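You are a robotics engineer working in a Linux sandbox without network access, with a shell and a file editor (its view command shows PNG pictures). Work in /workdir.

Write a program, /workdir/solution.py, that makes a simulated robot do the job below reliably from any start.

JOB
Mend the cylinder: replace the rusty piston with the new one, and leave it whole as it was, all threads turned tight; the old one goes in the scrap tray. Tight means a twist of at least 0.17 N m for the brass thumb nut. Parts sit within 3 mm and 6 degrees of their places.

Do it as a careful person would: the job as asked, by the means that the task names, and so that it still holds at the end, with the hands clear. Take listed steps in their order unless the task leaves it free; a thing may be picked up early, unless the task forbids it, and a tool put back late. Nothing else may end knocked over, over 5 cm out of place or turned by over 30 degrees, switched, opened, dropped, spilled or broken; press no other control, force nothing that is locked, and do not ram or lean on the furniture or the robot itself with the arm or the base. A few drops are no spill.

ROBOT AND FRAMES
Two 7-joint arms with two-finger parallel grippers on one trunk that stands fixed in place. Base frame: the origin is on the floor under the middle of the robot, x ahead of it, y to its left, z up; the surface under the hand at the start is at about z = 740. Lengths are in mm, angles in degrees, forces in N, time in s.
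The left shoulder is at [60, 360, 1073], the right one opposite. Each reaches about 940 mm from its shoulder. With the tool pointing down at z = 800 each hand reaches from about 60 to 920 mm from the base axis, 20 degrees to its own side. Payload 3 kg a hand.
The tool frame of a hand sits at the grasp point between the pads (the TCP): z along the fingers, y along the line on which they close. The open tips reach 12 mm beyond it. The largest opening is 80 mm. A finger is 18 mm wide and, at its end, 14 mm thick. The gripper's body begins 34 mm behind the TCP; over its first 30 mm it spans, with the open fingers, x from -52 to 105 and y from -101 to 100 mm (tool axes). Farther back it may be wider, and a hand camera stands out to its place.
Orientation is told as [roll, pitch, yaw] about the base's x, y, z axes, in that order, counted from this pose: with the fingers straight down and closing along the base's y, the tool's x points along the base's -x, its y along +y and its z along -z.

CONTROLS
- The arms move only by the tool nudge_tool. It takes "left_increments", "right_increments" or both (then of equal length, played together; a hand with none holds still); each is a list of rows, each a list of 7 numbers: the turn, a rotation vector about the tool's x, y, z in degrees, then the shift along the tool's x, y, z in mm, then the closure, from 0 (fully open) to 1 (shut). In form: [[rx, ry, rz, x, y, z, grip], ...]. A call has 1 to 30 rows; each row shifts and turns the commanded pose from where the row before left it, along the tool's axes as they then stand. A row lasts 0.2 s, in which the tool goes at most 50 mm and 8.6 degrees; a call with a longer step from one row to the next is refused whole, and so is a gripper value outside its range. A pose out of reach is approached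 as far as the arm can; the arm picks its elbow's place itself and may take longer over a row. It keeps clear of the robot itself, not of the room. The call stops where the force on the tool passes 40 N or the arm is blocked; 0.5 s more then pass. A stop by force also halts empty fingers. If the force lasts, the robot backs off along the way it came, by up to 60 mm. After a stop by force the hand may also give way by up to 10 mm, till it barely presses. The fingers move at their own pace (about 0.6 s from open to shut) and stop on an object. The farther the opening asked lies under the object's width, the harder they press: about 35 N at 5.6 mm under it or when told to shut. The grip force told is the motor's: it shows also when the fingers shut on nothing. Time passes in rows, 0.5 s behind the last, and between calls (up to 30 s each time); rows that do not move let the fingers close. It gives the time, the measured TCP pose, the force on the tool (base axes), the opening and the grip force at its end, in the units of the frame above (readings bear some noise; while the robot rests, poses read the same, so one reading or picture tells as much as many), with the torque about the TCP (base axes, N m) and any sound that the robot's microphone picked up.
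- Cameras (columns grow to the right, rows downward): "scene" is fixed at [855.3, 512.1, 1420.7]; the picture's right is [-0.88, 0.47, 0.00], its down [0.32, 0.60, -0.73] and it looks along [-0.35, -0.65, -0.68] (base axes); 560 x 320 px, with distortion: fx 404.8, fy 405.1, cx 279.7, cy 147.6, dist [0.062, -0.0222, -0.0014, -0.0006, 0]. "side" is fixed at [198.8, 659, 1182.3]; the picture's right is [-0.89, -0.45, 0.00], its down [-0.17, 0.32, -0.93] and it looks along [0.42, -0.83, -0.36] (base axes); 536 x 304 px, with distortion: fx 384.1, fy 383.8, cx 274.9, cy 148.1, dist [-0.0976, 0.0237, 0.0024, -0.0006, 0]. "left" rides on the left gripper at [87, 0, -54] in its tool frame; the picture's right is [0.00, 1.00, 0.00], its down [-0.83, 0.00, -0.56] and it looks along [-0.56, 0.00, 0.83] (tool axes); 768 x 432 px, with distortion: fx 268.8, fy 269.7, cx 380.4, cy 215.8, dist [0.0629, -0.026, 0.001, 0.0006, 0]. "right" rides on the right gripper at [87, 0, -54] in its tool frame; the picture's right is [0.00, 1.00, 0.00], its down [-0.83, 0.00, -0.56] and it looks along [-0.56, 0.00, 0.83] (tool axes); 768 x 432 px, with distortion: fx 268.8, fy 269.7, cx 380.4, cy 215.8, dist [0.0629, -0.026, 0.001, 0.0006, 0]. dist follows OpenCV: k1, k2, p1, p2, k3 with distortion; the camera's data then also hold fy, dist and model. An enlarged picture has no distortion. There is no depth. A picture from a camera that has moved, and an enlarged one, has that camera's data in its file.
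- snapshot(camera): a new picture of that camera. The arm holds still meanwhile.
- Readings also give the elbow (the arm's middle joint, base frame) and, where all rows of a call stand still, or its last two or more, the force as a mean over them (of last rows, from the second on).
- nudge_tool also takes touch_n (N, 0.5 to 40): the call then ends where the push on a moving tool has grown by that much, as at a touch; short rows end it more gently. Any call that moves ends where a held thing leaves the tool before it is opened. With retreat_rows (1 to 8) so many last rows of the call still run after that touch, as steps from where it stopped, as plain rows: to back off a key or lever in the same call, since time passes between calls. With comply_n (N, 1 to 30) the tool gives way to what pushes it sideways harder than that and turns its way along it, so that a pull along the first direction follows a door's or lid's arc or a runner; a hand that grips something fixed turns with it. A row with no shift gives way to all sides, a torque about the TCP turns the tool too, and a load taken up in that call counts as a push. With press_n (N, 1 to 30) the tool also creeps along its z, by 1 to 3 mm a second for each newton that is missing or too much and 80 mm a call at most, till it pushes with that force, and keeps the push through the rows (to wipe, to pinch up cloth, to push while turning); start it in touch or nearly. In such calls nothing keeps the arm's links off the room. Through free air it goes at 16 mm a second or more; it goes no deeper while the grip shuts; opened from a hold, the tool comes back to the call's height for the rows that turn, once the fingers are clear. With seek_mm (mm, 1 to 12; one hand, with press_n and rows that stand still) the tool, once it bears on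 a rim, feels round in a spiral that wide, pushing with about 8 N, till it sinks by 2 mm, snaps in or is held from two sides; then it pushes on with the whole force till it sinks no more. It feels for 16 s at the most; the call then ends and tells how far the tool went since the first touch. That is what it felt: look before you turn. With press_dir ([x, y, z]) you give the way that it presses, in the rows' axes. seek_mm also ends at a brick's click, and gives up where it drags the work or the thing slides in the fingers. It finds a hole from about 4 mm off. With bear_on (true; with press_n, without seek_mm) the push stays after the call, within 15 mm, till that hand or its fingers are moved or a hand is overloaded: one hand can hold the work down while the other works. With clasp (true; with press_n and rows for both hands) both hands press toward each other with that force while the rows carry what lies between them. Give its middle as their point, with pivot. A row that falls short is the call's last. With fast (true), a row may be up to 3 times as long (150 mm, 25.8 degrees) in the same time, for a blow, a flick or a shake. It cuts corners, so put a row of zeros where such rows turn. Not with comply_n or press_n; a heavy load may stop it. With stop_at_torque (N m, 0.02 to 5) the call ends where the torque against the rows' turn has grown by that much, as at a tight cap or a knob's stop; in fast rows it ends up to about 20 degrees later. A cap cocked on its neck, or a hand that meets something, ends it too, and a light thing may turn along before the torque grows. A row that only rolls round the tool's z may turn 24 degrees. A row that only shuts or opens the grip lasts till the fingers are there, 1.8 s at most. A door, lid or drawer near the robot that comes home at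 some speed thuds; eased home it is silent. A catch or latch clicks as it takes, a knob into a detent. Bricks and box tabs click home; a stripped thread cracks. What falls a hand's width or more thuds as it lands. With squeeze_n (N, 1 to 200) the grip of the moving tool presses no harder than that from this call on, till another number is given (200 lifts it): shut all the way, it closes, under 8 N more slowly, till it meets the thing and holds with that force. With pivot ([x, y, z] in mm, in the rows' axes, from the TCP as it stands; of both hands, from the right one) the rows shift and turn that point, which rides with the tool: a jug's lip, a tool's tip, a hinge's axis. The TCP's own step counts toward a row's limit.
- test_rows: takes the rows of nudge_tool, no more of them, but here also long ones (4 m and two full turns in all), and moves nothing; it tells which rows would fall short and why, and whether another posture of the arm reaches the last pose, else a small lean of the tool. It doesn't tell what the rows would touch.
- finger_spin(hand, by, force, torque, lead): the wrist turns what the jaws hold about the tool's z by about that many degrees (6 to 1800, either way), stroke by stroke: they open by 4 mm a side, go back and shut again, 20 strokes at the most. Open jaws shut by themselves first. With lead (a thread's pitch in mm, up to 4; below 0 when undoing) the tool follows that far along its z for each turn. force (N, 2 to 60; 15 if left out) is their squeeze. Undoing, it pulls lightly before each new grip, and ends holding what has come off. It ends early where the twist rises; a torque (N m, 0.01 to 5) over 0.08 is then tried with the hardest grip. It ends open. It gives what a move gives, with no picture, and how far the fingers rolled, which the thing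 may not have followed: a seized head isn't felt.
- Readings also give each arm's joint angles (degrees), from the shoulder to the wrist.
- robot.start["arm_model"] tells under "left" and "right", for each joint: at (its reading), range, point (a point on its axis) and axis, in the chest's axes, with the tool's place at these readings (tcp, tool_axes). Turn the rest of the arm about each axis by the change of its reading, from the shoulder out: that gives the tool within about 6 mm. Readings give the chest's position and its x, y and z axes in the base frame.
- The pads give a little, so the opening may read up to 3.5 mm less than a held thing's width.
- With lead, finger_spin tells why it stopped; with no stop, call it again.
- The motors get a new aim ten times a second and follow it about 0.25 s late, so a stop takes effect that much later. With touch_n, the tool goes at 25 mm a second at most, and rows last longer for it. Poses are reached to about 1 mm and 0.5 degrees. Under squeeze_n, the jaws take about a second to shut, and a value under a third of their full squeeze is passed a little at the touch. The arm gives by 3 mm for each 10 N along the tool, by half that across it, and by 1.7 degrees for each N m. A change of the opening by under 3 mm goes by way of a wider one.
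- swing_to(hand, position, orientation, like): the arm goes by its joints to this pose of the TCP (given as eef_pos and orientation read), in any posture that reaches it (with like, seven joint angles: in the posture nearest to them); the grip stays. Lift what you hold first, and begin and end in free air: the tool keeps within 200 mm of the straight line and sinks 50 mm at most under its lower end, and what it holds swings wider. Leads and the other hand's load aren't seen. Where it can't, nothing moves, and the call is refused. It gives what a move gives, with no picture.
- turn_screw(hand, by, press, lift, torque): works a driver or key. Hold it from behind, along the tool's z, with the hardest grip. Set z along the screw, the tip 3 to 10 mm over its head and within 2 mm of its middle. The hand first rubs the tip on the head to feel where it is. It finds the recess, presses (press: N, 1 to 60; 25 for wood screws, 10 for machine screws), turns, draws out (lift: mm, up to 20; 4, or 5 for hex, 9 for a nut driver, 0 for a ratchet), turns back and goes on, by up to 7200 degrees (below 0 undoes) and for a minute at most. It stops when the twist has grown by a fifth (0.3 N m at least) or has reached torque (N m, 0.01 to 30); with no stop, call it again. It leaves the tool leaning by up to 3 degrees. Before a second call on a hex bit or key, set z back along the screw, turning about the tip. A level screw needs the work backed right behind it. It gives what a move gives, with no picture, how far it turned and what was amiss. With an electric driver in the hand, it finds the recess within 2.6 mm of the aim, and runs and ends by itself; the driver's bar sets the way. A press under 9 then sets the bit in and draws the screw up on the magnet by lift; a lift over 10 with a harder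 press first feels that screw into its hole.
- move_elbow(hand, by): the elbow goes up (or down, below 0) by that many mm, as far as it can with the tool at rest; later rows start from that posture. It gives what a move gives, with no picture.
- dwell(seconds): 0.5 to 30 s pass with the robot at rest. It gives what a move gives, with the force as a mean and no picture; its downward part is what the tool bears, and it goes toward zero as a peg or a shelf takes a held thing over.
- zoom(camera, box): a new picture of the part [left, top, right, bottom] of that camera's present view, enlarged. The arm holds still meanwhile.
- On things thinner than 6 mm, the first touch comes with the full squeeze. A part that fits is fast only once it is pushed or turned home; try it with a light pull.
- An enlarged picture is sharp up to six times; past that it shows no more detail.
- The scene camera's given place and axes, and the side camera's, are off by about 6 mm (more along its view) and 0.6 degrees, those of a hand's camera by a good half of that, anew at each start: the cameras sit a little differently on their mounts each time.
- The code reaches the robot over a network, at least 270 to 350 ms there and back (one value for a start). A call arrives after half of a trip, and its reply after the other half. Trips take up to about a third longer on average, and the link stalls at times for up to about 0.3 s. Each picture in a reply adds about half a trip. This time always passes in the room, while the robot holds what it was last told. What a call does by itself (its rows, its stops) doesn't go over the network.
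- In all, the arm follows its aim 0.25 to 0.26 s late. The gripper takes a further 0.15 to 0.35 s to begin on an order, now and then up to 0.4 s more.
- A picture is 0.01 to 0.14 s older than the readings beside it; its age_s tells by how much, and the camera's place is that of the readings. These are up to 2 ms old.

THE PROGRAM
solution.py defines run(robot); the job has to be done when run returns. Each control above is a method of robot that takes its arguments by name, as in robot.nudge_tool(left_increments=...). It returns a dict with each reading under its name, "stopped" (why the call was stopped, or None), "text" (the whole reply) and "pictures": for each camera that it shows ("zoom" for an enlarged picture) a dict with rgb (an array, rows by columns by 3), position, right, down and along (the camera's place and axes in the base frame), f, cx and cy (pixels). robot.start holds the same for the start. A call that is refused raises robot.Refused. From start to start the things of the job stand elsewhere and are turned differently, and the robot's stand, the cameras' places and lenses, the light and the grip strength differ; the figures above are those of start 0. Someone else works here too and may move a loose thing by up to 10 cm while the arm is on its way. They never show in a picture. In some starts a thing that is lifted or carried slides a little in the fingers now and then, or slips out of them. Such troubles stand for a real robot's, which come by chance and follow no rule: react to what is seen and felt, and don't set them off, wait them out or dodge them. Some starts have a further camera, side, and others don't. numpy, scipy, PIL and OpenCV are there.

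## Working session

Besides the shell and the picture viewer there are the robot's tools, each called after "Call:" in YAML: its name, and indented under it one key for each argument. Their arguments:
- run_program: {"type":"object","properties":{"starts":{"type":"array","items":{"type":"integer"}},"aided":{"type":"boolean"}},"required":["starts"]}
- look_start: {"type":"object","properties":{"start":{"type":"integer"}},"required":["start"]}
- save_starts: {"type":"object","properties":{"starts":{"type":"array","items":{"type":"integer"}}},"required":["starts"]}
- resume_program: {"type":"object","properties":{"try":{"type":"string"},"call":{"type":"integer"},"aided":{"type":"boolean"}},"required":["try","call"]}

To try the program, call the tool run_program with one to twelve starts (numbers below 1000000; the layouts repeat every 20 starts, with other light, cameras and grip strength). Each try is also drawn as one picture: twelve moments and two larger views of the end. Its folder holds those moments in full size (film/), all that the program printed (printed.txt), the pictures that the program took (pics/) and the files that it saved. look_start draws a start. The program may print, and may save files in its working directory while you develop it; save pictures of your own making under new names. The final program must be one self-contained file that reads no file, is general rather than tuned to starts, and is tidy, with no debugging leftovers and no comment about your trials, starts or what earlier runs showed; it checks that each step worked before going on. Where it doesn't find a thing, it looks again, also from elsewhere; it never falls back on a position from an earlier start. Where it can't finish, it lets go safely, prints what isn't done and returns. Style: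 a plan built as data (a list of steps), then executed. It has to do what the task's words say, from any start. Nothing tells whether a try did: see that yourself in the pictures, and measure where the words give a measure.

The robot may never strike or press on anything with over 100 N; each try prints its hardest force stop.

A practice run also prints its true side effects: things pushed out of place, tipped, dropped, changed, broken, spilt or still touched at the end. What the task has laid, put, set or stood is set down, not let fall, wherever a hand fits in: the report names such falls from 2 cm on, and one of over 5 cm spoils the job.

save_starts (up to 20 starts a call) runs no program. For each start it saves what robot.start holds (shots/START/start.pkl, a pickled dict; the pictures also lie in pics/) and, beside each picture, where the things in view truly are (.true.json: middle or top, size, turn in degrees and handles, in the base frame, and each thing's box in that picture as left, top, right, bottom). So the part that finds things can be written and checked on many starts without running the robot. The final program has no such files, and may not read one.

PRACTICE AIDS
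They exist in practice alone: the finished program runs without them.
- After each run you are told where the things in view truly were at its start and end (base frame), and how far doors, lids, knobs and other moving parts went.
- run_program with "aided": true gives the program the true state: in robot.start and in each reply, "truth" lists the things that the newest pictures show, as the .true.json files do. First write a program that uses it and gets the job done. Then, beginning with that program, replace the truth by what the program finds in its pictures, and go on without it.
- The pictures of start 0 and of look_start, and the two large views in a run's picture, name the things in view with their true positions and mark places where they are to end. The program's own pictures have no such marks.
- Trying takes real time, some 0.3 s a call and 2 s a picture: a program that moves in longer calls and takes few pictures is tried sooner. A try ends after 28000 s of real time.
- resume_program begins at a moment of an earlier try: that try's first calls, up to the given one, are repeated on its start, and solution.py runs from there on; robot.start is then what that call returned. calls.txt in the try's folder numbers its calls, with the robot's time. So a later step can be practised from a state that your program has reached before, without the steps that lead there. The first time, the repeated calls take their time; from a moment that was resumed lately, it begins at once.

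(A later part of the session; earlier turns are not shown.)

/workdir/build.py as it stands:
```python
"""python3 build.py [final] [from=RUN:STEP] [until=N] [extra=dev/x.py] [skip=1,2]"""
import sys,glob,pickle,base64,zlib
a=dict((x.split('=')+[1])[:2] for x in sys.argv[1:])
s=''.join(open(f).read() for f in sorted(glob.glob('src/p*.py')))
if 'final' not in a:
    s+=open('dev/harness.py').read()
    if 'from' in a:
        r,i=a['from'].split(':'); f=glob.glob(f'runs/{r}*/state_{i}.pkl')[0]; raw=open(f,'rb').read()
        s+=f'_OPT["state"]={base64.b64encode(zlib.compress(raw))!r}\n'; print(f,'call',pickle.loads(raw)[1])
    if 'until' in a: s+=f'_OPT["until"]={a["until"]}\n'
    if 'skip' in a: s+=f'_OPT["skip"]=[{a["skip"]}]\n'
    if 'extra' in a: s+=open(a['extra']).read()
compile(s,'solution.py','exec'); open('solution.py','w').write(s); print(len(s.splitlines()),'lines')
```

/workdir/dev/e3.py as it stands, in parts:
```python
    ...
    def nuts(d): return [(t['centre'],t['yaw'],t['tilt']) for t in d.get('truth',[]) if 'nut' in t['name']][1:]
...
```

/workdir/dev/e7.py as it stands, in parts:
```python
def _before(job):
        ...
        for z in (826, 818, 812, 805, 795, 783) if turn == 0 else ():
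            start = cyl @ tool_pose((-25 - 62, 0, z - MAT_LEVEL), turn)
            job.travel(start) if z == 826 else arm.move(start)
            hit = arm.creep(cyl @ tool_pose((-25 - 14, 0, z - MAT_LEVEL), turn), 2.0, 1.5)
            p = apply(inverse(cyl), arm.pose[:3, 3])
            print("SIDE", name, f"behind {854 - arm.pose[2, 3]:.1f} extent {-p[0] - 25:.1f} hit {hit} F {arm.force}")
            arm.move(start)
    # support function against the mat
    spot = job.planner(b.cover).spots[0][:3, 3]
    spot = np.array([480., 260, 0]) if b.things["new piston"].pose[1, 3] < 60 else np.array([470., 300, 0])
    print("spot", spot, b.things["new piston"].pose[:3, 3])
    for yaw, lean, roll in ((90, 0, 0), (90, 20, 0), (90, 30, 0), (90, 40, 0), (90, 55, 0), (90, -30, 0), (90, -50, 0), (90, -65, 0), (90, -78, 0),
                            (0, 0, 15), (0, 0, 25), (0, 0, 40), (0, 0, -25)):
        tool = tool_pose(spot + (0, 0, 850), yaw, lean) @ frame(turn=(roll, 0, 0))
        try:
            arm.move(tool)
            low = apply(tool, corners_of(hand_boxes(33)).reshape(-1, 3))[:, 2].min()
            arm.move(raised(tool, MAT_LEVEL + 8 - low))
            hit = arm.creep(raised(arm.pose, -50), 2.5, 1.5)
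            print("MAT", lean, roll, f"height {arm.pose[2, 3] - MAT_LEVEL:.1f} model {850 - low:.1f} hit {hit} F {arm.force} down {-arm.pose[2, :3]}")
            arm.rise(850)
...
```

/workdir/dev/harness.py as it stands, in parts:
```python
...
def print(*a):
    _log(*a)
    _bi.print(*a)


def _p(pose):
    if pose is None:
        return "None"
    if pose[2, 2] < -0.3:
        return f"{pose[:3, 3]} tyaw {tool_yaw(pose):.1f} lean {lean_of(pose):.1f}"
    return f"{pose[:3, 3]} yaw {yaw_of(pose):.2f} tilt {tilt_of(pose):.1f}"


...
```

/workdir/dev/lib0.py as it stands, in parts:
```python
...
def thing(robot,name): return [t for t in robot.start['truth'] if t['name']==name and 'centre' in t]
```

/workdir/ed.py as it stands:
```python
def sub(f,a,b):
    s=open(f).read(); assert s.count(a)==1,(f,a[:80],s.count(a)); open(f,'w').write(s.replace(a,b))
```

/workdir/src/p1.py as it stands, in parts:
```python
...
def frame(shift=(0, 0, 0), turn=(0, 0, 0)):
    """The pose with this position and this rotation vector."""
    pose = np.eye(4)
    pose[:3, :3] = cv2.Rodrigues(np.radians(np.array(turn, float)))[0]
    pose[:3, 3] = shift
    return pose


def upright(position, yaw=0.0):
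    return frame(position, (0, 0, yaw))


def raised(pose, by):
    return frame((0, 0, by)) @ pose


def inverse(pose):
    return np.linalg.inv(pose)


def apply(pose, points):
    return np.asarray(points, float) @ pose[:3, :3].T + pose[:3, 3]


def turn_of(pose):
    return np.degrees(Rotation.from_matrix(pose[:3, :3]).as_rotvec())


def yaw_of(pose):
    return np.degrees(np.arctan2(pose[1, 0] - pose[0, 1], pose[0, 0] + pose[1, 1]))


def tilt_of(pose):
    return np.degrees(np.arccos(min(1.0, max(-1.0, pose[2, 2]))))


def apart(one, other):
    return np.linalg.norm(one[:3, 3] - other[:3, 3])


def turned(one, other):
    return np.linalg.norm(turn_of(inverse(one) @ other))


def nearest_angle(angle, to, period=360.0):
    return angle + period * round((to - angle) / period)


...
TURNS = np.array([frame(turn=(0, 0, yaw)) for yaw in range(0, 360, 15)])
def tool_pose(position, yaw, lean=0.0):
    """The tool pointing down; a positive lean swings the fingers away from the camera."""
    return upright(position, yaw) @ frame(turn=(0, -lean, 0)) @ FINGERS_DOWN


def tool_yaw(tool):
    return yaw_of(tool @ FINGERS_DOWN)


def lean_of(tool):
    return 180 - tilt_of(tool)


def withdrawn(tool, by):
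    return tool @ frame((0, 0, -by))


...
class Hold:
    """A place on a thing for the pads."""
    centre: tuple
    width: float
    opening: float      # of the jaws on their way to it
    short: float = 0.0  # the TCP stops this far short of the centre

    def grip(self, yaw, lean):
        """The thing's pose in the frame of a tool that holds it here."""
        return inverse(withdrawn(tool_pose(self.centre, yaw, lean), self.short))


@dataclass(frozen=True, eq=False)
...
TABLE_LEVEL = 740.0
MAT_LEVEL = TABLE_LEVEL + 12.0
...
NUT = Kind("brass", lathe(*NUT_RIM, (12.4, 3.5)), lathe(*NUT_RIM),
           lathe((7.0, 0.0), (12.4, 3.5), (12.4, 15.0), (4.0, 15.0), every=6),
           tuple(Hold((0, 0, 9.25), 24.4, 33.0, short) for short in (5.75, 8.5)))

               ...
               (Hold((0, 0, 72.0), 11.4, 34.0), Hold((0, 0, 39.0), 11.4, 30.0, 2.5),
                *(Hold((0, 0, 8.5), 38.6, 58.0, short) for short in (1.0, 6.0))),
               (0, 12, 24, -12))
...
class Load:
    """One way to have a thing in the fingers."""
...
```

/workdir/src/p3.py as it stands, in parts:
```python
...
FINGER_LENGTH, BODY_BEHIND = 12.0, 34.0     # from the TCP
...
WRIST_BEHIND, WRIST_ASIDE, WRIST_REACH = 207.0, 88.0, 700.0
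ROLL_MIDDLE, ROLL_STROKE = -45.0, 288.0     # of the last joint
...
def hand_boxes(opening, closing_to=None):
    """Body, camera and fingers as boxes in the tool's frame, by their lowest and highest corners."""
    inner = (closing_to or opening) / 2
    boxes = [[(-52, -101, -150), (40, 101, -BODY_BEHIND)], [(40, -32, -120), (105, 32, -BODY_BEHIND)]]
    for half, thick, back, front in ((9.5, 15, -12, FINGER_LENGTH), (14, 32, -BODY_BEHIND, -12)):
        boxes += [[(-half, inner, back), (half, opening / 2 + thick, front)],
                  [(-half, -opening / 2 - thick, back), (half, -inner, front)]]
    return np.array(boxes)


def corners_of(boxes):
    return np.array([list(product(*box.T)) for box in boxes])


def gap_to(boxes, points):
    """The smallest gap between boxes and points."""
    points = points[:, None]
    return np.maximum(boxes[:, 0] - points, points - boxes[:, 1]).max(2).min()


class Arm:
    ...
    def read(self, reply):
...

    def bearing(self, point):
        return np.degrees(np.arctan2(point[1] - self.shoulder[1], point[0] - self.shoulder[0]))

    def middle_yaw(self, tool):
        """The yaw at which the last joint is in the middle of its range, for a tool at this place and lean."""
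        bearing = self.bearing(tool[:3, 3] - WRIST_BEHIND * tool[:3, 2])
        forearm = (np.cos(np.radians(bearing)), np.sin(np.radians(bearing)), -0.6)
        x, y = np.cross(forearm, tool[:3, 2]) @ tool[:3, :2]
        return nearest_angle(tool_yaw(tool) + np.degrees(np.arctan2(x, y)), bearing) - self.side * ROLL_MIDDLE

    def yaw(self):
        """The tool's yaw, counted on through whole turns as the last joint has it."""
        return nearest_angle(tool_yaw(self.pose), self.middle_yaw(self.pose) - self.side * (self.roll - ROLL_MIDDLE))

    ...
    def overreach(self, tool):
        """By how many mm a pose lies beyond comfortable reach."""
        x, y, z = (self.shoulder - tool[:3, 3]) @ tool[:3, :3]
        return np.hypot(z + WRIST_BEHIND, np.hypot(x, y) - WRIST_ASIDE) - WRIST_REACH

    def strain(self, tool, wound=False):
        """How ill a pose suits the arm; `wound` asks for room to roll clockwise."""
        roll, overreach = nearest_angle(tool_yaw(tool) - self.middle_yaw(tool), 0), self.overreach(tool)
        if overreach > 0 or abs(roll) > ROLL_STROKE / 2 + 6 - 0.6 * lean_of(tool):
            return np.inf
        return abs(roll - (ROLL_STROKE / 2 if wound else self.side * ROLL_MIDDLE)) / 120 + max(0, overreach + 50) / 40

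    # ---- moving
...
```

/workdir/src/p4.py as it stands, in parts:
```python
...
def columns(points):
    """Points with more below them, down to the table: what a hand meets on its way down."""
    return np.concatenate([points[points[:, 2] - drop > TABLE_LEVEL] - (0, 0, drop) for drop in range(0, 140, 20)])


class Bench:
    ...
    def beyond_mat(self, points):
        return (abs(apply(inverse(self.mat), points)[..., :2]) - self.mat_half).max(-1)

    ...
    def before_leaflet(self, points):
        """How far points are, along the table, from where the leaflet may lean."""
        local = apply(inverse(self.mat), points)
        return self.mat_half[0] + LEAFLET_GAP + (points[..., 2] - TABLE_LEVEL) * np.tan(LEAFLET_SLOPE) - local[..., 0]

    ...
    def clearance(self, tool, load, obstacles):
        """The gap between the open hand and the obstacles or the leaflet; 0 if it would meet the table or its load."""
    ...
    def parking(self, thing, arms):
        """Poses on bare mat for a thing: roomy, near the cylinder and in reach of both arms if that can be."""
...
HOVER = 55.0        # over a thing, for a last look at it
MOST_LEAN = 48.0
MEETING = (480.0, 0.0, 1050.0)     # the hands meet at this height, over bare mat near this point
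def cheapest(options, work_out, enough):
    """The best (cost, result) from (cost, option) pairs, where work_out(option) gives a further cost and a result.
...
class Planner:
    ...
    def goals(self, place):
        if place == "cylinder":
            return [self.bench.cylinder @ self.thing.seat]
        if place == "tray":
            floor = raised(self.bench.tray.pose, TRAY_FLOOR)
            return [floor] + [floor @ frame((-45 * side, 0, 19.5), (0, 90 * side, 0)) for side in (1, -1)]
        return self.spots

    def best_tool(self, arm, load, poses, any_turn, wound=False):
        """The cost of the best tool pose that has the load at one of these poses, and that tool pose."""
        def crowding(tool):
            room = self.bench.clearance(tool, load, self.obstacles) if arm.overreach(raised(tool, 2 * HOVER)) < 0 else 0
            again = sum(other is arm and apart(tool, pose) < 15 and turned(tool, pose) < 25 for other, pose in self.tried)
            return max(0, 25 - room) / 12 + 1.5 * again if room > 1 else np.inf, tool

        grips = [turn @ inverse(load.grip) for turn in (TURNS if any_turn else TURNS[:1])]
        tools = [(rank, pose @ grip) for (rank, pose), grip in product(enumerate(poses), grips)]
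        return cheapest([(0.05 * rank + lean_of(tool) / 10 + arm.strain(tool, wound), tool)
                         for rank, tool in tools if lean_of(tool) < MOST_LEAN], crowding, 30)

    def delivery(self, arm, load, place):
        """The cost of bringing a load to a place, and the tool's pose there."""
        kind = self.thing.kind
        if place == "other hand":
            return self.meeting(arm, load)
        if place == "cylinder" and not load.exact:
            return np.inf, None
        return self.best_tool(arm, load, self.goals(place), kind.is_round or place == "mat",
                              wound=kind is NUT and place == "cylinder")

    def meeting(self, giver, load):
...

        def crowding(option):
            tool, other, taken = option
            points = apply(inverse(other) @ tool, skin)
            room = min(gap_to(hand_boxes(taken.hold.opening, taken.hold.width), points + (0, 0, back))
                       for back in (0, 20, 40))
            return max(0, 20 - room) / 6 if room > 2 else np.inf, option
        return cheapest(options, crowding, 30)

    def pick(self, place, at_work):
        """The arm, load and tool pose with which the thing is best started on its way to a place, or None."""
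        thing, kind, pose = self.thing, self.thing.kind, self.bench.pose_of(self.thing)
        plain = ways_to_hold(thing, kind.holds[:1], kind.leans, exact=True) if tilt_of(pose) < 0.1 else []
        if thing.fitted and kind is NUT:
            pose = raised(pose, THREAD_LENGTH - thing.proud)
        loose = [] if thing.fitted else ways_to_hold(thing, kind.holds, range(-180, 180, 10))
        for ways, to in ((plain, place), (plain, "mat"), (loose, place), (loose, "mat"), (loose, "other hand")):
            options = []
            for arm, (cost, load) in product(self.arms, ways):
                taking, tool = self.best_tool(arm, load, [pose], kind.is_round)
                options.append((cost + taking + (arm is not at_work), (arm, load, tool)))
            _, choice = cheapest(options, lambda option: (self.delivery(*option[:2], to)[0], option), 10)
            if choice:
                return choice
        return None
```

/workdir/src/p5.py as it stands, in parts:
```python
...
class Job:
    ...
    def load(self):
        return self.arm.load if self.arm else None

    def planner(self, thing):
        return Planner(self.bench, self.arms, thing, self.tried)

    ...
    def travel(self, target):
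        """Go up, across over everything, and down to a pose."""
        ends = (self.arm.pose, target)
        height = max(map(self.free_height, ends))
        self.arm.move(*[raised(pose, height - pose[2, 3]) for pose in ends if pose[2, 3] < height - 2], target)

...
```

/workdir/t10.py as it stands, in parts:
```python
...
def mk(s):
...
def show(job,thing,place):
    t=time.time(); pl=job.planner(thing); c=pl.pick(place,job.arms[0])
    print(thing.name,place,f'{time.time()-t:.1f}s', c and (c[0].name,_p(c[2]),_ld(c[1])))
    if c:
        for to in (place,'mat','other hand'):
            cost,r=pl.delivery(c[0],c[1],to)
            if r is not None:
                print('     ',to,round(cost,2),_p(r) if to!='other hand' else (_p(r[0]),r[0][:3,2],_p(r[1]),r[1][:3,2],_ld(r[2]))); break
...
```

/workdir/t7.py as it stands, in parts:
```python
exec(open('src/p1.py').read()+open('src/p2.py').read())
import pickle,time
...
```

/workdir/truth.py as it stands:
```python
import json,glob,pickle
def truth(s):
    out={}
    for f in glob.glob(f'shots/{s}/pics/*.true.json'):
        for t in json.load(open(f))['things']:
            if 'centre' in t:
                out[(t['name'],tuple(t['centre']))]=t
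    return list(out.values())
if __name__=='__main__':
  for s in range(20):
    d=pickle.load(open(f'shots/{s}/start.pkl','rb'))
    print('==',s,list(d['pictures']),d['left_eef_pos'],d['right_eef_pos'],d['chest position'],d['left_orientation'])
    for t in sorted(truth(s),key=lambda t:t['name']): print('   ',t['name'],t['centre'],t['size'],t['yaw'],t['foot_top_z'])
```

```bash
cd /workdir && python3 - <<'EOF'
from ed import sub
sub('dev/e7.py','''    spot = job.planner(b.cover).spots[0][:3, 3]
    spot = np.array([480., 260, 0]) if b.things["new piston"].pose[1, 3] < 60 else np.array([470., 300, 0])
    print("spot", spot, b.things["new piston"].pose[:3, 3])
''','''    spot = np.array([540., 380, 0])
    print("spot", spot, b.beyond_mat(spot))
    job.travel(tool_pose(spot + (0, 0, 900), 90))
''')
sub('dev/e7.py','(0, 0, 15), (0, 0, 25), (0, 0, 40), (0, 0, -25)','(90, 0, 15), (90, 0, 25), (90, 0, 40), (90, 0, -25)')
EOF
python3 build.py from=012_start27:3 extra=dev/e7.py
```

```text
runs/012_start27/state_3.pkl call 36
1761 lines
```

Call:
resume_program:
  try: "012_start27"
  call: 36
  aided: true

```text
start 27: the program ran to its end; ended at 242 s after 72 calls; force stops 0; side effects: none; picture: runs/013_start27/film.png
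truly, at the start (base frame, mm): demonstration cylinder middle [549.0, 111.0, 805.0], turned -137.0 degrees; new piston middle [742.0, 182.0, 799.0], turned -107.0 degrees; cylinder cover middle [549.0, 111.0, 841.0], turned -137.0 degrees; brass thumb nut middle [582.0, 141.0, 855.0], turned -137.0 degrees; brass thumb nut middle [517.0, 82.0, 855.0], turned -137.0 degrees; rusty piston middle [549.0, 111.0, 833.0], turned -137.0 degrees; scrap tray top [649.0, -158.0, 756.0], turned 91.0 degrees; scrap tray middle [649.0, -158.0, 767.0], turned -89.0 degrees; cylinder service board middle [586.0, 92.0, 746.0], turned -89.0 degrees
truly, at the end (base frame, mm): demonstration cylinder middle [549.0, 111.0, 805.0], turned -137.0 degrees; new piston middle [742.0, 182.0, 799.0], turned -107.0 degrees; cylinder cover middle [549.0, 111.0, 841.0], turned -137.0 degrees; brass thumb nut middle [582.0, 141.0, 855.0], turned -137.0 degrees; brass thumb nut middle [517.0, 82.0, 855.0], turned -137.0 degrees; rusty piston middle [549.0, 111.0, 833.0], turned -138.0 degrees; scrap tray top [649.0, -158.0, 756.0], turned 91.0 degrees; cylinder service board middle [586.0, 92.0, 746.0], turned -89.0 degrees; yellow light sensor middle [544.0, 719.0, 749.0], turned -15.0 degrees; purple mini valve middle [678.0, 720.0, 749.0], turned 10.0 degrees
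SIDE -x behind 29.6 extent 30.1 hit True F [-0.1  0.2  0. ]
SIDE -x behind 35.4 extent 31.9 hit True F [-0.7  1.4 -0.1]
SIDE -x behind 42.7 extent 31.5 hit True F [-0.4  0.  -0.4]
SIDE -x behind 48.1 extent 38.6 hit True F [ 0.   0.1 -0.9]
SIDE -x behind 58.0 extent 51.8 hit True F [ 0.   0.2 -0.3]
SIDE -x behind 71.1 extent 51.6 hit True F [-0.4  1.3 -0.1]
spot [540. 380.   0.] -110.0
MAT 0 0 height 12.5 model 12.0 hit True F [0.7 0.3 0.4] down [-0.    0.01  1.  ]
MAT 20 0 height 14.6 model 14.5 hit True F [ 0.4 -0.9  0.7] down [ 0.35 -0.    0.94]
MAT 30 0 height 15.0 model 23.1 hit True F [-0.1 -0.5  0.1] down [0.5  0.   0.86]
MAT 40 0 height 23.8 model 41.4 hit True F [-1.1  0.3  0.6] down [ 0.64 -0.    0.77]
MAT 55 0 height 50.4 model 66.5 hit True F [ 0.1  0.1 -0.4] down [0.82 0.   0.57]
MAT -30 0 height 15.2 model 15.1 hit True F [-0.3  0.2 -0.5] down [-0.5  -0.    0.86]
MAT -50 0 height 14.8 model 18.0 hit True F [0.1 0.7 0.3] down [-0.77  0.    0.64]
MAT -65 0 height 27.9 model 32.8 hit True F [-0.1 -0.3 -0.4] down [-0.9  -0.01  0.43]
MAT -78 0 height 41.7 model 43.8 hit True F [ 0.1  0.4 -0.2] down [-0.98 -0.01  0.21]
MAT 0 15 height 20.0 model 19.7 hit True F [-0.1  1.4  0.6] down [0.   0.26 0.97]
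MAT 0 25 height 24.3 model 24.2 hit True F [ 0.2 -0.4  0.3] down [-0.    0.42  0.91]
MAT 0 40 height 33.3 model 38.9 hit True F [ 0.3  1.1 -0.4] down [-0.    0.64  0.77]
MAT 0 -25 height 24.3 model 24.2 hit True F [-0.1 -0.2  0. ] down [-0.   -0.42  0.91]
FINISHED at call 108
```

```bash
cd /workdir
cp -r src src_012 && python3 - <<'EOF'
from ed import sub
sub('src/p3.py','''    """Body, camera and fingers as boxes in the tool's frame, by their lowest and highest corners."""
    inner = (closing_to or opening) / 2
    boxes = [[(-52, -101, -150), (40, 101, -BODY_BEHIND)], [(40, -32, -120), (105, 32, -BODY_BEHIND)]]
''','''    """Wrist, body, camera and fingers as boxes in the tool's frame, by their lowest and highest corners."""
    inner = (closing_to or opening) / 2
    boxes = [[(-65, -65, -260), (65, 65, -150)], [(-52, -101, -150), (52, 101, -44)],
             [(-33, -94, -44), (33, 94, -BODY_BEHIND)], [(52, -32, -120), (98, 32, -48)]]
''')
sub('src/p4.py','MOST_LEAN = 48.0','MOST_LEAN = 58.0')
sub('src/p4.py','range(-180, 180, 10))','range(-180, 180, 5))')
EOF
python3 build.py; cat > t12.py <<'EOF'
from t10 import *
import sys
for s in map(int,sys.argv[1:]):
    job=mk(s); b=job.bench; n=b.nuts[0]; n.fitted=False
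    c=upright(b.cylinder[:3,3],nearest_angle(yaw_of(b.cylinder),-90,180))
    print('layout',s,_p(c))
    for x,y,z in ((0,58,14.5),(-20,48,14.5),(30,38,14.5),(55,45,14.5),(71,0,14.5),(71,35,14.5),(93,0,0),(0,73,0),(30,-38,14.5),(-20,-48,14.5),(0,-73,0),(-71,0,14.5)):
        n.pose=c@frame((x,y,z)); n.sure=True
        print((x,y),end=' '); show(job,n,'mat')
EOF
timeout 550 python3 t12.py 0 5
```

```text
1723 linesTraceback (most recent call last):
  File "/workdir/t12.py", line 6, in <module>
    print('layout',s,_p(c))
                     ^^
NameError: name '_p' is not defined. Did you mean: 'np'?
```

```bash
cd /workdir && sed -i 's/^from t10 import \*/exec(open("t10.py").read().split("if __name__")[0])/' t12.py && timeout 570 python3 t12.py 0 5
```

```text
layout 0 [517.  32. 752.] yaw -100.00 tilt 0.0Traceback (most recent call last):
  File "/workdir/t12.py", line 9, in <module>
    print((x,y),end=' '); show(job,n,'mat')
    ~~~~~^^^^^^^^^^^^^^^
TypeError: print() got an unexpected keyword argument 'end'
```

```bash
cd /workdir && sed -i "s/print((x,y),end=' ')/sys.stdout.write(f'{x},{y} ')/" t12.py && timeout 570 python3 t12.py 0 5
```

```text
layout 0 [517.  32. 752.] yaw -100.00 tilt 0.0
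0,58 first nut mat 16.2s ('left', '[576.98  21.42 783.74] tyaw 170.0 lean 20.0', 'hold (0, 0, 9.25) short 8.5 exact False grip turn [ 0. 20.  0.]')
      mat 2.19 [477.48 211.45 769.24] tyaw -30.0 lean 20.0
-20,48 first nut mat 27.2s None
30,38 first nut mat 24.8s None
55,45 first nut mat 33.1s None
71,0 first nut mat 26.2s None
71,35 first nut mat 29.8s None
93,0 first nut mat 4.8s ('right', '[500.35 -62.45 769.24] tyaw 80.0 lean 20.0', 'hold (0, 0, 9.25) short 8.5 exact False grip turn [ 0. 20.  0.]')
      mat 2.3 [ 477.48 -151.45  769.24] tyaw 30.0 lean 20.0
0,73 first nut mat 4.9s ('left', '[589.38  19.24 766.98] tyaw 170.0 lean 5.0', 'hold (0, 0, 9.25) short 5.75 exact False grip turn [0. 5. 0.]')
      mat 0.65 [479.57 210.25 766.98] tyaw -30.0 lean 5.0
30,-38 first nut mat 22.3s None
-20,-48 first nut mat 25.0s None
0,-73 first nut mat 3.8s ('left', '[444.62  44.76 766.98] tyaw -10.0 lean 5.0', 'hold (0, 0, 9.25) short 5.75 exact False grip turn [0. 5. 0.]')
      mat 0.65 [479.57 210.25 766.98] tyaw -30.0 lean 5.0
-71,0 first nut mat 23.9s None
layout 5 [545.  12. 752.] yaw -59.00 tilt 0.0
0,58 first nut mat 9.6s ('left', '[597.21  43.37 783.74] tyaw -149.0 lean 20.0', 'hold (0, 0, 9.25) short 8.5 exact False grip turn [ 0. 20.  0.]')
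      mat 2.11 [457.48 171.45 769.24] tyaw -30.0 lean 20.0
-20,48 first nut mat 22.4s None
30,38 first nut mat 24.4s None
55,45 first nut mat 20.1s None
71,0 first nut mat 26.9s None
71,35 first nut mat 23.7s None
93,0 first nut mat 3.9s ('right', '[594.4  -70.21 769.24] tyaw 121.0 lean 20.0', 'hold (0, 0, 9.25) short 8.5 exact False grip turn [ 0. 20.  0.]')
      mat 2.18 [ 457.48 -151.45  769.24] tyaw 30.0 lean 20.0
0,73 first nut mat 4.0s ('left', '[608.    49.86 766.98] tyaw -149.0 lean 5.0', 'hold (0, 0, 9.25) short 5.75 exact False grip turn [0. 5. 0.]')
      mat 0.59 [459.57 170.25 766.98] tyaw -30.0 lean 5.0
30,-38 first nut mat 25.9s None
-20,-48 first nut mat 25.1s None
0,-73 first nut mat 3.5s ('left', '[482.   -25.86 766.98] tyaw 31.0 lean 5.0', 'hold (0, 0, 9.25) short 5.75 exact False grip turn [0. 5. 0.]')
      mat 0.59 [459.57 170.25 766.98] tyaw -30.0 lean 5.0
-71,0 first nut mat 27.8s None
```

```bash
cd /workdir && python3 - <<'EOF'
from ed import sub
sub('src/p1.py','''    short: float = 0.0  # the TCP stops this far short of the centre

    def grip(self, yaw, lean):
        """The thing's pose in the frame of a tool that holds it here."""
        return inverse(withdrawn(tool_pose(self.centre, yaw, lean), self.short))
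''','''    short: float = 0.0  # the TCP stops this far short of the centre
    roll: float = 0.0   # about the thing's x; at 0 the jaws close along its y

    def grip(self, yaw, lean):
        """The thing's pose in the frame of a tool that holds it here."""
        return inverse(withdrawn(frame(self.centre, (self.roll, 0, 0)) @ tool_pose((0, 0, 0), yaw, lean), self.short))
''')
sub('src/p1.py','''           tuple(Hold((0, 0, 9.25), 24.4, 33.0, short) for short in (5.75, 8.5)))''','''           (*(Hold((0, 0, 9.25), 24.4, 33.0, short) for short in (5.75, 8.5)),
            *(Hold((0, 0, 7.5), 14.6, 26.0, 8.0, roll) for roll in (90, -90))))''')
sub('src/p1.py','''                *(Hold((0, 0, 8.5), 38.6, 58.0, short) for short in (1.0, 6.0))),''','''                *(Hold((0, 0, 8.5), 38.6, 58.0, short) for short in (1.0, 6.0)),
                *(Hold((0, 0, 8.5), 16.6, 32.0, 21.0, roll) for roll in (90, -90))),''')
sub('src/p4.py','''    def best_tool(self, arm, load, poses, any_turn, wound=False):
        """The cost of the best tool pose that has the load at one of these poses, and that tool pose."""
''','''    def best_tool(self, arm, load, poses, any_turn, tips=(0,), wound=False):
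        """The cost of the best tool pose that has the load at one of these poses, and that tool pose.

        The load may be tipped about its y by any of the angles `tips`.
        """
''')
sub('src/p4.py','''        grips = [turn @ inverse(load.grip) for turn in (TURNS if any_turn else TURNS[:1])]
        tools = [(rank, pose @ grip) for (rank, pose), grip in product(enumerate(poses), grips)]
        return cheapest([(0.05 * rank + lean_of(tool) / 10 + arm.strain(tool, wound), tool)
                         for rank, tool in tools if lean_of(tool) < MOST_LEAN], crowding, 30)
''','''        grips = [(abs(tip) / 4, turn @ frame(turn=(0, tip, 0)) @ inverse(load.grip))
                 for turn, tip in product(TURNS if any_turn else TURNS[:1], tips)]
        tools = [(cost + 0.05 * rank, pose @ grip) for (rank, pose), (cost, grip) in product(enumerate(poses), grips)]
        return cheapest([(cost + lean_of(tool) / 10 + arm.strain(tool, wound), tool) for cost, tool in tools
                         if lean_of(tool) < MOST_LEAN and self.bench.over_table(tool, load)], crowding, 30)
''')
sub('src/p4.py','''kind.is_round or place == "mat",
                              wound=kind''','''kind.is_round or place == "mat",
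                              (0, -12, 12) if place == "mat" and not load.exact else (0,), wound=kind''')
sub('src/p4.py','''        for ways, to in ((plain, place), (plain, "mat"), (loose, place), (loose, "mat"), (loose, "other hand")):
            options = []
''','''        for ways in (plain, loose):
            options = []
''')
sub('src/p4.py','''            _, choice = cheapest(options, lambda option: (self.delivery(*option[:2], to)[0], option), 10)
            if choice:
                return choice
''','''            for to in (place, "mat") + ("other hand",) * (ways is loose):
                _, choice = cheapest(options, lambda option: (self.delivery(*option[:2], to)[0], option), 10)
                if choice:
                    return choice
''')
EOF
grep -n "def clearance" -A12 src/p4.py
```

```text
164:    def clearance(self, tool, load, obstacles):
165-        """The gap between the open hand and the obstacles or the leaflet; 0 if it would meet the table or its load."""
166-        boxes, skin = hand_boxes(load.hold.opening), apply(tool @ load.grip, load.thing.kind.skin)
167-        corners = apply(tool, corners_of(boxes))
168-        levels = np.where(self.beyond_mat(corners).min(1) < 6, MAT_LEVEL, TABLE_LEVEL)
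169-        if (corners[..., 2].min(1) - levels).min() < 2 or gap_to(boxes, apply(inverse(tool), columns(skin))) < 2:
170-            return 0.0
171-        leaflet_back = max(0.0, -self.before_leaflet(skin).min() - LEAFLET_GAP)     # where the thing itself shows room
172-        return min(gap_to(boxes, apply(inverse(tool), obstacles)), self.before_leaflet(corners).min() + leaflet_back)
173-
174-    def parking(self, thing, arms):
175-        """Poses on bare mat for a thing: roomy, near the cylinder and in reach of both arms if that can be."""
176-        radius = np.hypot(*thing.kind.skin[:, :2].T).max()
```

```bash
cd /workdir && python3 - <<'EOF'
from ed import sub
sub('src/p1.py','''    return np.degrees(np.arctan2(pose[1, 0] - pose[0, 1], pose[0, 0] + pose[1, 1]))''','''    return np.degrees(np.arctan2(pose[..., 1, 0] - pose[..., 0, 1], pose[..., 0, 0] + pose[..., 1, 1]))''')
sub('src/p1.py','''np.arccos(min(1.0, max(-1.0, pose[2, 2]))))''','''np.arccos(np.clip(pose[..., 2, 2], -1, 1)))''')
sub('src/p1.py','''angle + period * round((to''','''angle + period * np.round((to''')
sub('src/p1.py','''def turn_of(pose):''','''def along_axes(pose, vector):
    """The parts of a vector along the x, y and z of a pose, or of many at once."""
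    return np.einsum("...i,...ij->j...", vector, pose[..., :3, :3])


def turn_of(pose):''')
s=open('src/p3.py').read()
a=s.index('    def bearing(self, point):'); b=s.index('    def yaw(self):')
s=s[:a]+'''    def bearing(self, point):
        offset = point - self.shoulder
        return np.degrees(np.arctan2(offset[..., 1], offset[..., 0]))

    def middle_yaw(self, tool):
        """The yaw at which the last joint is in the middle of its range, for a tool at this place and lean."""
        wrist = tool[..., :3, 3] - WRIST_BEHIND * tool[..., :3, 2]
        forearm = (wrist - self.shoulder) * (1, 1, 0)
        forearm = forearm / np.linalg.norm(forearm, axis=-1, keepdims=True) - (0, 0, 0.6)
        x, y, _ = along_axes(tool, np.cross(forearm, tool[..., :3, 2]))
        return nearest_angle(tool_yaw(tool) + np.degrees(np.arctan2(x, y)), self.bearing(wrist)) - self.side * ROLL_MIDDLE

'''+s[b:]
open('src/p3.py','w').write(s)
sub('src/p3.py','''(self.shoulder - tool[:3, 3]) @ tool[:3, :3]''','''along_axes(tool, self.shoulder - tool[..., :3, 3])''')
sub('src/p3.py','''        if overreach > 0 or abs(roll) > ROLL_STROKE / 2 + 6 - 0.6 * lean_of(tool):
            return np.inf
        return abs(roll - (ROLL_STROKE / 2 if wound else self.side * ROLL_MIDDLE)) / 120 + max(0, overreach + 50) / 40
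''','''        best_roll = ROLL_STROKE / 2 if wound else self.side * ROLL_MIDDLE
        return np.where((overreach > 0) | (abs(roll) > ROLL_STROKE / 2 + 6 - 0.6 * lean_of(tool)), np.inf,
                        abs(roll - best_roll) / 120 + np.maximum(0, overreach + 50) / 40)
''')
s=open('src/p4.py').read()
a=s.index('    def clearance(self'); b=s.index('    def parking(')
s=s[:a]+'''    def leeway(self, tools, load):
        """For each tool pose, the gap between the open hand and the leaflet; 0 where it would meet the table."""
        corners = np.einsum("tij,bcj->tbci", tools[:, :3, :3], corners_of(hand_boxes(load.hold.opening)))
        corners += tools[:, None, None, :3, 3]
        levels = np.where(self.beyond_mat(corners).min(2) < 6, MAT_LEVEL, TABLE_LEVEL)
        return self.before_leaflet(corners).min((1, 2)) * ((corners[..., 2].min(2) - levels).min(1) > 2)

'''+s[b:]
a=s.index('        def crowding(tool):'); b=s.index('    def delivery(')
s=s[:a]+'''        def crowding(option):
            tool, leeway = option
            boxes, back = hand_boxes(load.hold.opening), inverse(tool)
            room = min(leeway, gap_to(boxes, apply(back, self.obstacles)))
            if room < 1 or gap_to(boxes, apply(back, columns(apply(tool @ load.grip, self.thing.kind.skin)))) < 2:
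                return np.inf, None
            again = sum(other is arm and apart(tool, pose) < 15 and turned(tool, pose) < 25 for other, pose in self.tried)
            return max(0, 25 - room) / 12 + 1.5 * again, tool

        turns = TURNS if any_turn else TURNS[:1]
        tipped = np.array([frame(turn=(0, tip, 0)) @ inverse(load.grip) for tip in tips])
        tools = np.array(poses)[:, None, None] @ turns[:, None] @ tipped
        costs = 0.05 * np.arange(len(poses))[:, None, None] + np.abs(tips) / 4 + lean_of(tools) / 10 + arm.strain(tools, wound)
        possible = np.isfinite(costs) & (lean_of(tools) < MOST_LEAN) & (arm.overreach(raised(tools, 2 * HOVER)) < 0)
        options = zip(tools[possible], self.bench.leeway(tools[possible], load))
        return cheapest([(cost, option) for cost, option in zip(costs[possible], options) if option[1] > 1], crowding, 30)

'''+s[b:]
open('src/p4.py','w').write(s)
EOF
python3 build.py; timeout 570 python3 t12.py 0 5 12
```

```text
1741 lines
layout 0 [517.  32. 752.] yaw -100.00 tilt 0.0
0,58 first nut mat 8.8s ('left', '[576.98  21.42 783.74] tyaw 170.0 lean 20.0', 'hold (0, 0, 9.25) short 8.5 exact False grip turn [ 0. 20.  0.]')
      mat 2.19 [477.48 211.45 769.24] tyaw -30.0 lean 20.0
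-20,48 first nut mat 6.2s None
30,38 first nut mat 5.9s None
55,45 first nut mat 7.4s ('left', '[555.95 -30.72 783.11] tyaw 170.0 lean 30.0', 'hold (0, 0, 9.25) short 8.5 exact False grip turn [ 0. 30.  0.]')
      mat 4.98 [479.39 210.35 769.13] tyaw -30.0 lean 18.0
71,0 first nut mat 7.0s None
71,35 first nut mat 7.8s ('left', '[540.81 -48.58 782.71] tyaw -70.0 lean 35.0', 'hold (0, 0, 9.25) short 8.5 exact False grip turn [  0. -35.   0.]')
      mat 6.22 [461.35 210.36 768.87] tyaw 15.0 lean 23.0
93,0 first nut mat 3.8s ('right', '[500.35 -62.45 769.24] tyaw 80.0 lean 20.0', 'hold (0, 0, 9.25) short 8.5 exact False grip turn [ 0. 20.  0.]')
      mat 2.3 [ 477.48 -151.45  769.24] tyaw 30.0 lean 20.0
0,73 first nut mat 3.8s ('left', '[589.38  19.24 766.98] tyaw 170.0 lean 5.0', 'hold (0, 0, 9.25) short 5.75 exact False grip turn [0. 5. 0.]')
      mat 0.65 [479.57 210.25 766.98] tyaw -30.0 lean 5.0
30,-38 first nut mat 7.6s None
-20,-48 first nut mat 6.3s None
0,-73 first nut mat 2.9s ('left', '[444.62  44.76 766.98] tyaw -10.0 lean 5.0', 'hold (0, 0, 9.25) short 5.75 exact False grip turn [0. 5. 0.]')
      mat 0.65 [479.57 210.25 766.98] tyaw -30.0 lean 5.0
-71,0 first nut mat 6.0s None
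layout 5 [545.  12. 752.] yaw -59.00 tilt 0.0
0,58 first nut mat 7.6s ('left', '[597.21  43.37 783.74] tyaw -149.0 lean 20.0', 'hold (0, 0, 9.25) short 8.5 exact False grip turn [ 0. 20.  0.]')
      mat 2.11 [457.48 171.45 769.24] tyaw -30.0 lean 20.0
-20,48 first nut mat 6.6s None
30,38 first nut mat 5.9s None
55,45 first nut mat 6.4s None
71,0 first nut mat 6.3s None
71,35 first nut mat 5.2s None
93,0 first nut mat 3.2s ('right', '[594.4  -70.21 769.24] tyaw 121.0 lean 20.0', 'hold (0, 0, 9.25) short 8.5 exact False grip turn [ 0. 20.  0.]')
      mat 2.18 [ 457.48 -151.45  769.24] tyaw 30.0 lean 20.0
0,73 first nut mat 2.9s ('left', '[608.    49.86 766.98] tyaw -149.0 lean 5.0', 'hold (0, 0, 9.25) short 5.75 exact False grip turn [0. 5. 0.]')
      mat 0.59 [459.57 170.25 766.98] tyaw -30.0 lean 5.0
30,-38 first nut mat 5.9s None
-20,-48 first nut mat 6.4s None
0,-73 first nut mat 3.4s ('left', '[482.   -25.86 766.98] tyaw 31.0 lean 5.0', 'hold (0, 0, 9.25) short 5.75 exact False grip turn [0. 5. 0.]')
      mat 0.59 [459.57 170.25 766.98] tyaw -30.0 lean 5.0
-71,0 first nut mat 6.9s None
layout 12 [682.  80. 752.] yaw -88.00 tilt 0.0
0,58 first nut mat 3.0s None
-20,48 first nut mat 4.1s None
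30,38 first nut mat 5.2s None
55,45 first nut mat 4.9s None
71,0 first nut mat 6.2s None
71,35 first nut mat 5.1s ('right', '[722.04   6.13 782.71] tyaw -58.0 lean 35.0', 'hold (0, 0, 9.25) short 8.5 exact False grip turn [  0. -35.   0.]')
      mat 6.38 [561.35 -49.64 768.87] tyaw 15.0 lean 23.0
93,0 first nut mat 2.9s None
0,73 first nut mat 1.9s ('left', '[755.46  82.57 766.98] tyaw -178.0 lean 5.0', 'hold (0, 0, 9.25) short 5.75 exact False grip turn [0. 5. 0.]')
      mat 0.8 [559.57 -69.75 766.98] tyaw -30.0 lean 5.0
30,-38 first nut mat 5.9s None
-20,-48 first nut mat 6.5s None
0,-73 first nut mat 3.8s ('left', '[608.54  77.43 766.98] tyaw 2.0 lean 5.0', 'hold (0, 0, 9.25) short 5.75 exact False grip turn [0. 5. 0.]')
      mat 0.8 [559.57 -69.75 766.98] tyaw -30.0 lean 5.0
-71,0 first nut mat 4.9s None
```

```bash
cd /workdir && python3 - <<'EOF'
from ed import sub
sub('src/p1.py','''(*(Hold((0, 0, 9.25), 24.4, 33.0, short) for short in (5.75, 8.5)),''','''(Hold((0, 0, 9.25), 24.4, 33.0, 5.75), Hold((0, 0, 12.0), 24.4, 33.0, 7.5),''')
EOF
python3 build.py; timeout 570 python3 t12.py 0 5 12 | grep -v "^   " | cut -c1-170
```

```text
1741 lines
layout 0 [517.  32. 752.] yaw -100.00 tilt 0.0
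0,58 first nut mat 10.5s ('left', '[576.65  21.48 785.55] tyaw 170.0 lean 20.0', 'hold (0, 0, 12.0) short 7.5 exact False grip turn [ 0. 20.  0.]')
-20,48 first nut mat 8.2s ('left', '[572.55  43.78 784.25] tyaw 5.0 lean 40.0', 'hold (0, 0, 12.0) short 7.5 exact False grip turn [  0. -40.   0.]')
30,38 first nut mat 7.6s None
55,45 first nut mat 10.5s ('left', '[555.46 -30.63 785.  ] tyaw 170.0 lean 30.0', 'hold (0, 0, 12.0) short 7.5 exact False grip turn [ 0. 30.  0.]')
71,0 first nut mat 8.0s ('right', '[503.92 -42.16 784.64] tyaw 80.0 lean 35.0', 'hold (0, 0, 12.0) short 7.5 exact False grip turn [ 0. 35.  0.]')
71,35 first nut mat 7.9s ('left', '[540.61 -48.04 784.64] tyaw -70.0 lean 35.0', 'hold (0, 0, 12.0) short 7.5 exact False grip turn [  0. -35.   0.]')
93,0 first nut mat 3.8s ('right', '[500.41 -62.11 771.05] tyaw 80.0 lean 20.0', 'hold (0, 0, 12.0) short 7.5 exact False grip turn [ 0. 20.  0.]')
0,73 first nut mat 4.2s ('left', '[589.38  19.24 766.98] tyaw 170.0 lean 5.0', 'hold (0, 0, 9.25) short 5.75 exact False grip turn [0. 5. 0.]')
30,-38 first nut mat 8.2s None
-20,-48 first nut mat 11.0s ('left', '[469.3   61.85 784.64] tyaw -25.0 lean 35.0', 'hold (0, 0, 12.0) short 7.5 exact False grip turn [ 0. 35.  0.]')
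0,-73 first nut mat 5.0s ('left', '[444.62  44.76 766.98] tyaw -10.0 lean 5.0', 'hold (0, 0, 9.25) short 5.75 exact False grip turn [0. 5. 0.]')
-71,0 first nut mat 7.2s None
layout 5 [545.  12. 752.] yaw -59.00 tilt 0.0
0,58 first nut mat 9.0s ('left', '[596.91  43.19 785.55] tyaw -149.0 lean 20.0', 'hold (0, 0, 12.0) short 7.5 exact False grip turn [ 0. 20.  0.]')
-20,48 first nut mat 8.8s ('left', '[579.19  57.33 784.25] tyaw 46.0 lean 40.0', 'hold (0, 0, 12.0) short 7.5 exact False grip turn [  0. -40.   0.]')
30,38 first nut mat 7.5s None
55,45 first nut mat 6.5s None
71,0 first nut mat 7.6s ('right', '[583.78 -52.55 784.64] tyaw 121.0 lean 35.0', 'hold (0, 0, 12.0) short 7.5 exact False grip turn [ 0. 35.  0.]')
71,35 first nut mat 6.6s None
93,0 first nut mat 4.5s ('right', '[594.22 -69.92 771.05] tyaw 121.0 lean 20.0', 'hold (0, 0, 12.0) short 7.5 exact False grip turn [ 0. 20.  0.]')
0,73 first nut mat 3.8s ('left', '[608.    49.86 766.98] tyaw -149.0 lean 5.0', 'hold (0, 0, 9.25) short 5.75 exact False grip turn [0. 5. 0.]')
30,-38 first nut mat 6.6s None
-20,-48 first nut mat 7.7s ('left', '[488.92   3.09 784.25] tyaw -164.0 lean 40.0', 'hold (0, 0, 12.0) short 7.5 exact False grip turn [  0. -40.   0.]')
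0,-73 first nut mat 3.9s ('left', '[482.   -25.86 766.98] tyaw 31.0 lean 5.0', 'hold (0, 0, 9.25) short 5.75 exact False grip turn [0. 5. 0.]')
-71,0 first nut mat 7.2s ('left', '[506.22  76.55 784.64] tyaw -59.0 lean 35.0', 'hold (0, 0, 12.0) short 7.5 exact False grip turn [ 0. 35.  0.]')
layout 12 [682.  80. 752.] yaw -88.00 tilt 0.0
0,58 first nut mat 4.0s None
-20,48 first nut mat 3.5s None
30,38 first nut mat 4.1s None
55,45 first nut mat 4.2s None
71,0 first nut mat 5.2s None
71,35 first nut mat 6.3s ('right', '[719.61   5.97 784.64] tyaw 92.0 lean 35.0', 'hold (0, 0, 12.0) short 7.5 exact False grip turn [ 0. 35.  0.]')
93,0 first nut mat 3.3s ('right', '[685.34 -15.51 771.05] tyaw 92.0 lean 20.0', 'hold (0, 0, 12.0) short 7.5 exact False grip turn [ 0. 20.  0.]')
0,73 first nut mat 2.1s ('left', '[755.46  82.57 766.98] tyaw -178.0 lean 5.0', 'hold (0, 0, 9.25) short 5.75 exact False grip turn [0. 5. 0.]')
30,-38 first nut mat 6.2s None
-20,-48 first nut mat 8.4s ('left', '[629.14  99.28 784.64] tyaw -13.0 lean 35.0', 'hold (0, 0, 12.0) short 7.5 exact False grip turn [ 0. 35.  0.]')
0,-73 first nut mat 4.5s ('left', '[608.54  77.43 766.98] tyaw 2.0 lean 5.0', 'hold (0, 0, 9.25) short 5.75 exact False grip turn [0. 5. 0.]')
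-71,0 first nut mat 5.0s None
```

```bash
cd /workdir && cat > t13.py <<'EOF'
exec(open("t10.py").read().split("if __name__")[0])
job=mk(0); b=job.bench; n=b.nuts[0]; n.fitted=False
c=upright(b.cylinder[:3,3],nearest_angle(yaw_of(b.cylinder),-90,180))
n.pose=c@frame((30,-38,14.5)); n.sure=True
pl=job.planner(n); h=NUT.holds[1]; arm=job.arms[0]
for lean in (25,30,35,38,40,42,45,-35,-40,-45,-50,-55,-60):
    load=Load(n,h,h.grip(0,lean)); tool=n.pose@frame(turn=(0,0,90 if lean>0 else -90))@inverse(load.grip)
    boxes=hand_boxes(33); pts=apply(inverse(tool),pl.obstacles)
    cor=apply(tool,corners_of(boxes))
    print(lean,np.array([gap_to(bx[None],pts) for bx in boxes]).round(1),(cor[...,2].min(1)-752).round(1)[:5],arm.strain(tool), round(pl.delivery(arm,load,'mat')[0],1))
EOF
python3 t13.py
```

```text
25 [79.  -6.   2.1 48.8 -5.5  4.3  9.7 10.2] [141.8  51.2  50.2  35.4  18.4] 0.42186949687173175 2.7
30 [85.6 -2.2  5.1 49.7 -5.5  3.5  9.5 12. ] [130.4  45.1  45.9  25.6  17.9] 0.4755246312677556 3.1
35 [92.7  2.   8.4 50.6 -5.5  2.5  9.3 13.6] [118.2  38.9  41.6  15.8  17.4] 0.5358869328900966 4.5
38 [97.2  4.7 10.5 51.1 -5.5  2.   9.3 14.4] [110.6  35.1  38.9   9.9  17.1] 0.5747160372734048 4.9
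40 [100.3   6.6  11.9  50.6  -5.5   1.9   9.3  14.6] [105.4  32.5  37.1   6.   16.9] 0.6013815488055101 5.1
42 [103.5   8.6  13.4  49.7  -5.5   2.1   9.2  13.7] [100.1  30.   35.3   2.2  16.8] 0.6284537034306366 6.2
45 [108.4  11.5  15.4  48.4  -5.5   2.4   9.2  12.4] [91.9 26.1 32.5 -3.6 16.6] inf 6.5
-35 [92.7  2.   8.4 -7.2  2.5 -5.5 13.6  9.3] [118.2  38.9  41.6 101.8  17.4] 0.9641130671099034 4.2
-40 [100.3   6.6  11.9  -1.7   1.9  -5.5  14.6   9.3] [105.4  32.5  37.1 102.4  16.9] 0.8986184511944899 4.7
-45 [108.4  11.5  15.4   6.4   2.4  -5.5  12.4   9.2] [ 91.9  26.1  32.5 102.5  16.6] 0.8306260751120935 5.1
-50 [116.8  16.8  17.9  14.8   2.8  -5.5  10.4   9.3] [ 77.9  19.8  27.9 102.   16.3] 0.7633465465902783 7.5
-55 [125.5  22.3  20.3  23.5   3.1  -5.5   8.4   8.4] [ 63.6  13.4  23.3 100.9  16.1] 0.6997610133736364 inf
-60 [134.   28.   25.   32.    3.3  -5.5   7.4   7.4] [49.   7.2 18.7 99.3 16. ] 0.6419435926719179 inf
```

```bash
cd /workdir && cat > t14.py <<'EOF'
exec(open("t10.py").read().split("if __name__")[0])
from truth import truth
import sys
for s in range(20):
    job=mk(s); b=job.bench
    L=[t for t in truth(s) if 'leaflet' in t['name']]
    if not L: print(s,'none'); continue
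    t=L[0]; f=upright((*t['centre'][:2],740),t['yaw']+90)
    foot=apply(inverse(b.mat),apply(f,[(-96.5,-210,0),(-96.5,210,0)]))
    p=apply(inverse(b.mat),b.things['new piston'].pose[:3,3]) if b.things['new piston'].pose is not None else None
    print(s,'foot beyond mat',(foot[:,0]-160).round(),'y',foot[:,1].round(),'piston',p.round()[:2],'cyl',apply(inverse(b.mat),b.cylinder[:3,3])[:2].round(),'mat',b.mat[:2,3])
job=mk(15); b=job.bench; p=b.things['new piston']
for n in ('first nut','second nut','cover','rusty piston'):
    T=b.things[n]; T.fitted=False; T.pose=job.planner(T).goals('tray' if 'rusty' in n else 'mat')[0]
for yaw in (-56.8,-90,-20,0,40,90):
    p.pose=upright((714,158,762.3),yaw)@frame(turn=(0,100,0)); show(job,p,'cylinder')
EOF
timeout 570 python3 t14.py
```

```text
0 none
1 none
2 none
3 foot beyond mat [62. 69.] y [ 14. 434.] piston [109.  46.] cyl [-9. 87.] mat [499. -22.]
4 foot beyond mat [139.  30.] y [-228.  178.] piston [139.  -5.] cyl [  9. -44.] mat [486. -84.]
5 none
6 foot beyond mat [46. 68.] y [-347.   73.] piston [111. 217.] cyl [49. 74.] mat [495. 165.]
7 none
8 none
9 none
10 foot beyond mat [106.  69.] y [-263.  156.] piston [ 34. 295.] cyl [29. 40.] mat [500. -48.]
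11 foot beyond mat [91. 18.] y [-391.   22.] piston [ 21. 120.] cyl [ 15. -23.] mat [654. 180.]
12 none
13 none
14 none
15 foot beyond mat [119.  39.] y [-131.  281.] piston [211. 154.] cyl [-7. 22.] mat [535.  16.]
16 none
17 none
18 none
19 foot beyond mat [97. 67.] y [-275.  144.] piston [219.  36.] cyl [-23. -54.] mat [535. -84.]
new piston cylinder 1.1s None
new piston cylinder 38.9s ('left', '[708.56 146.11 780.8 ] tyaw -1.3 lean 18.0', 'hold (0, 0, 8.5) short 21.0 exact False grip turn [ -41.77 -100.84 -100.84]')
      other hand 2.08 ('[ 420.  -30. 1050.] tyaw 0.0 lean 51.0', array([ 0.  , -0.78, -0.63]), '[ 420.    -86.28 1086.13] tyaw -90.0 lean 51.0', array([ 0.  ,  0.78, -0.63]), 'hold (0, 0, 72.0) short 0.0 exact False grip turn [  0. -12.   0.]')
new piston cylinder 0.8s None
new piston cylinder 0.8s None
new piston cylinder 0.8s None
new piston cylinder 37.0s ('left', '[708.56 169.89 780.8 ] tyaw 1.3 lean 18.0', 'hold (0, 0, 8.5) short 21.0 exact False grip turn [  41.77  100.84 -100.84]')
      other hand 7.92 ('[ 420.  -30. 1050.] tyaw -150.0 lean 53.4', array([ 0. , -0.8, -0.6]), '[ 451.75  -79.67 1081.59] tyaw 44.8 lean 54.7', array([-0.21,  0.79, -0.58]), 'hold (0, 0, 72.0) short 0.0 exact False grip turn [ 0. 24.  0.]')
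```

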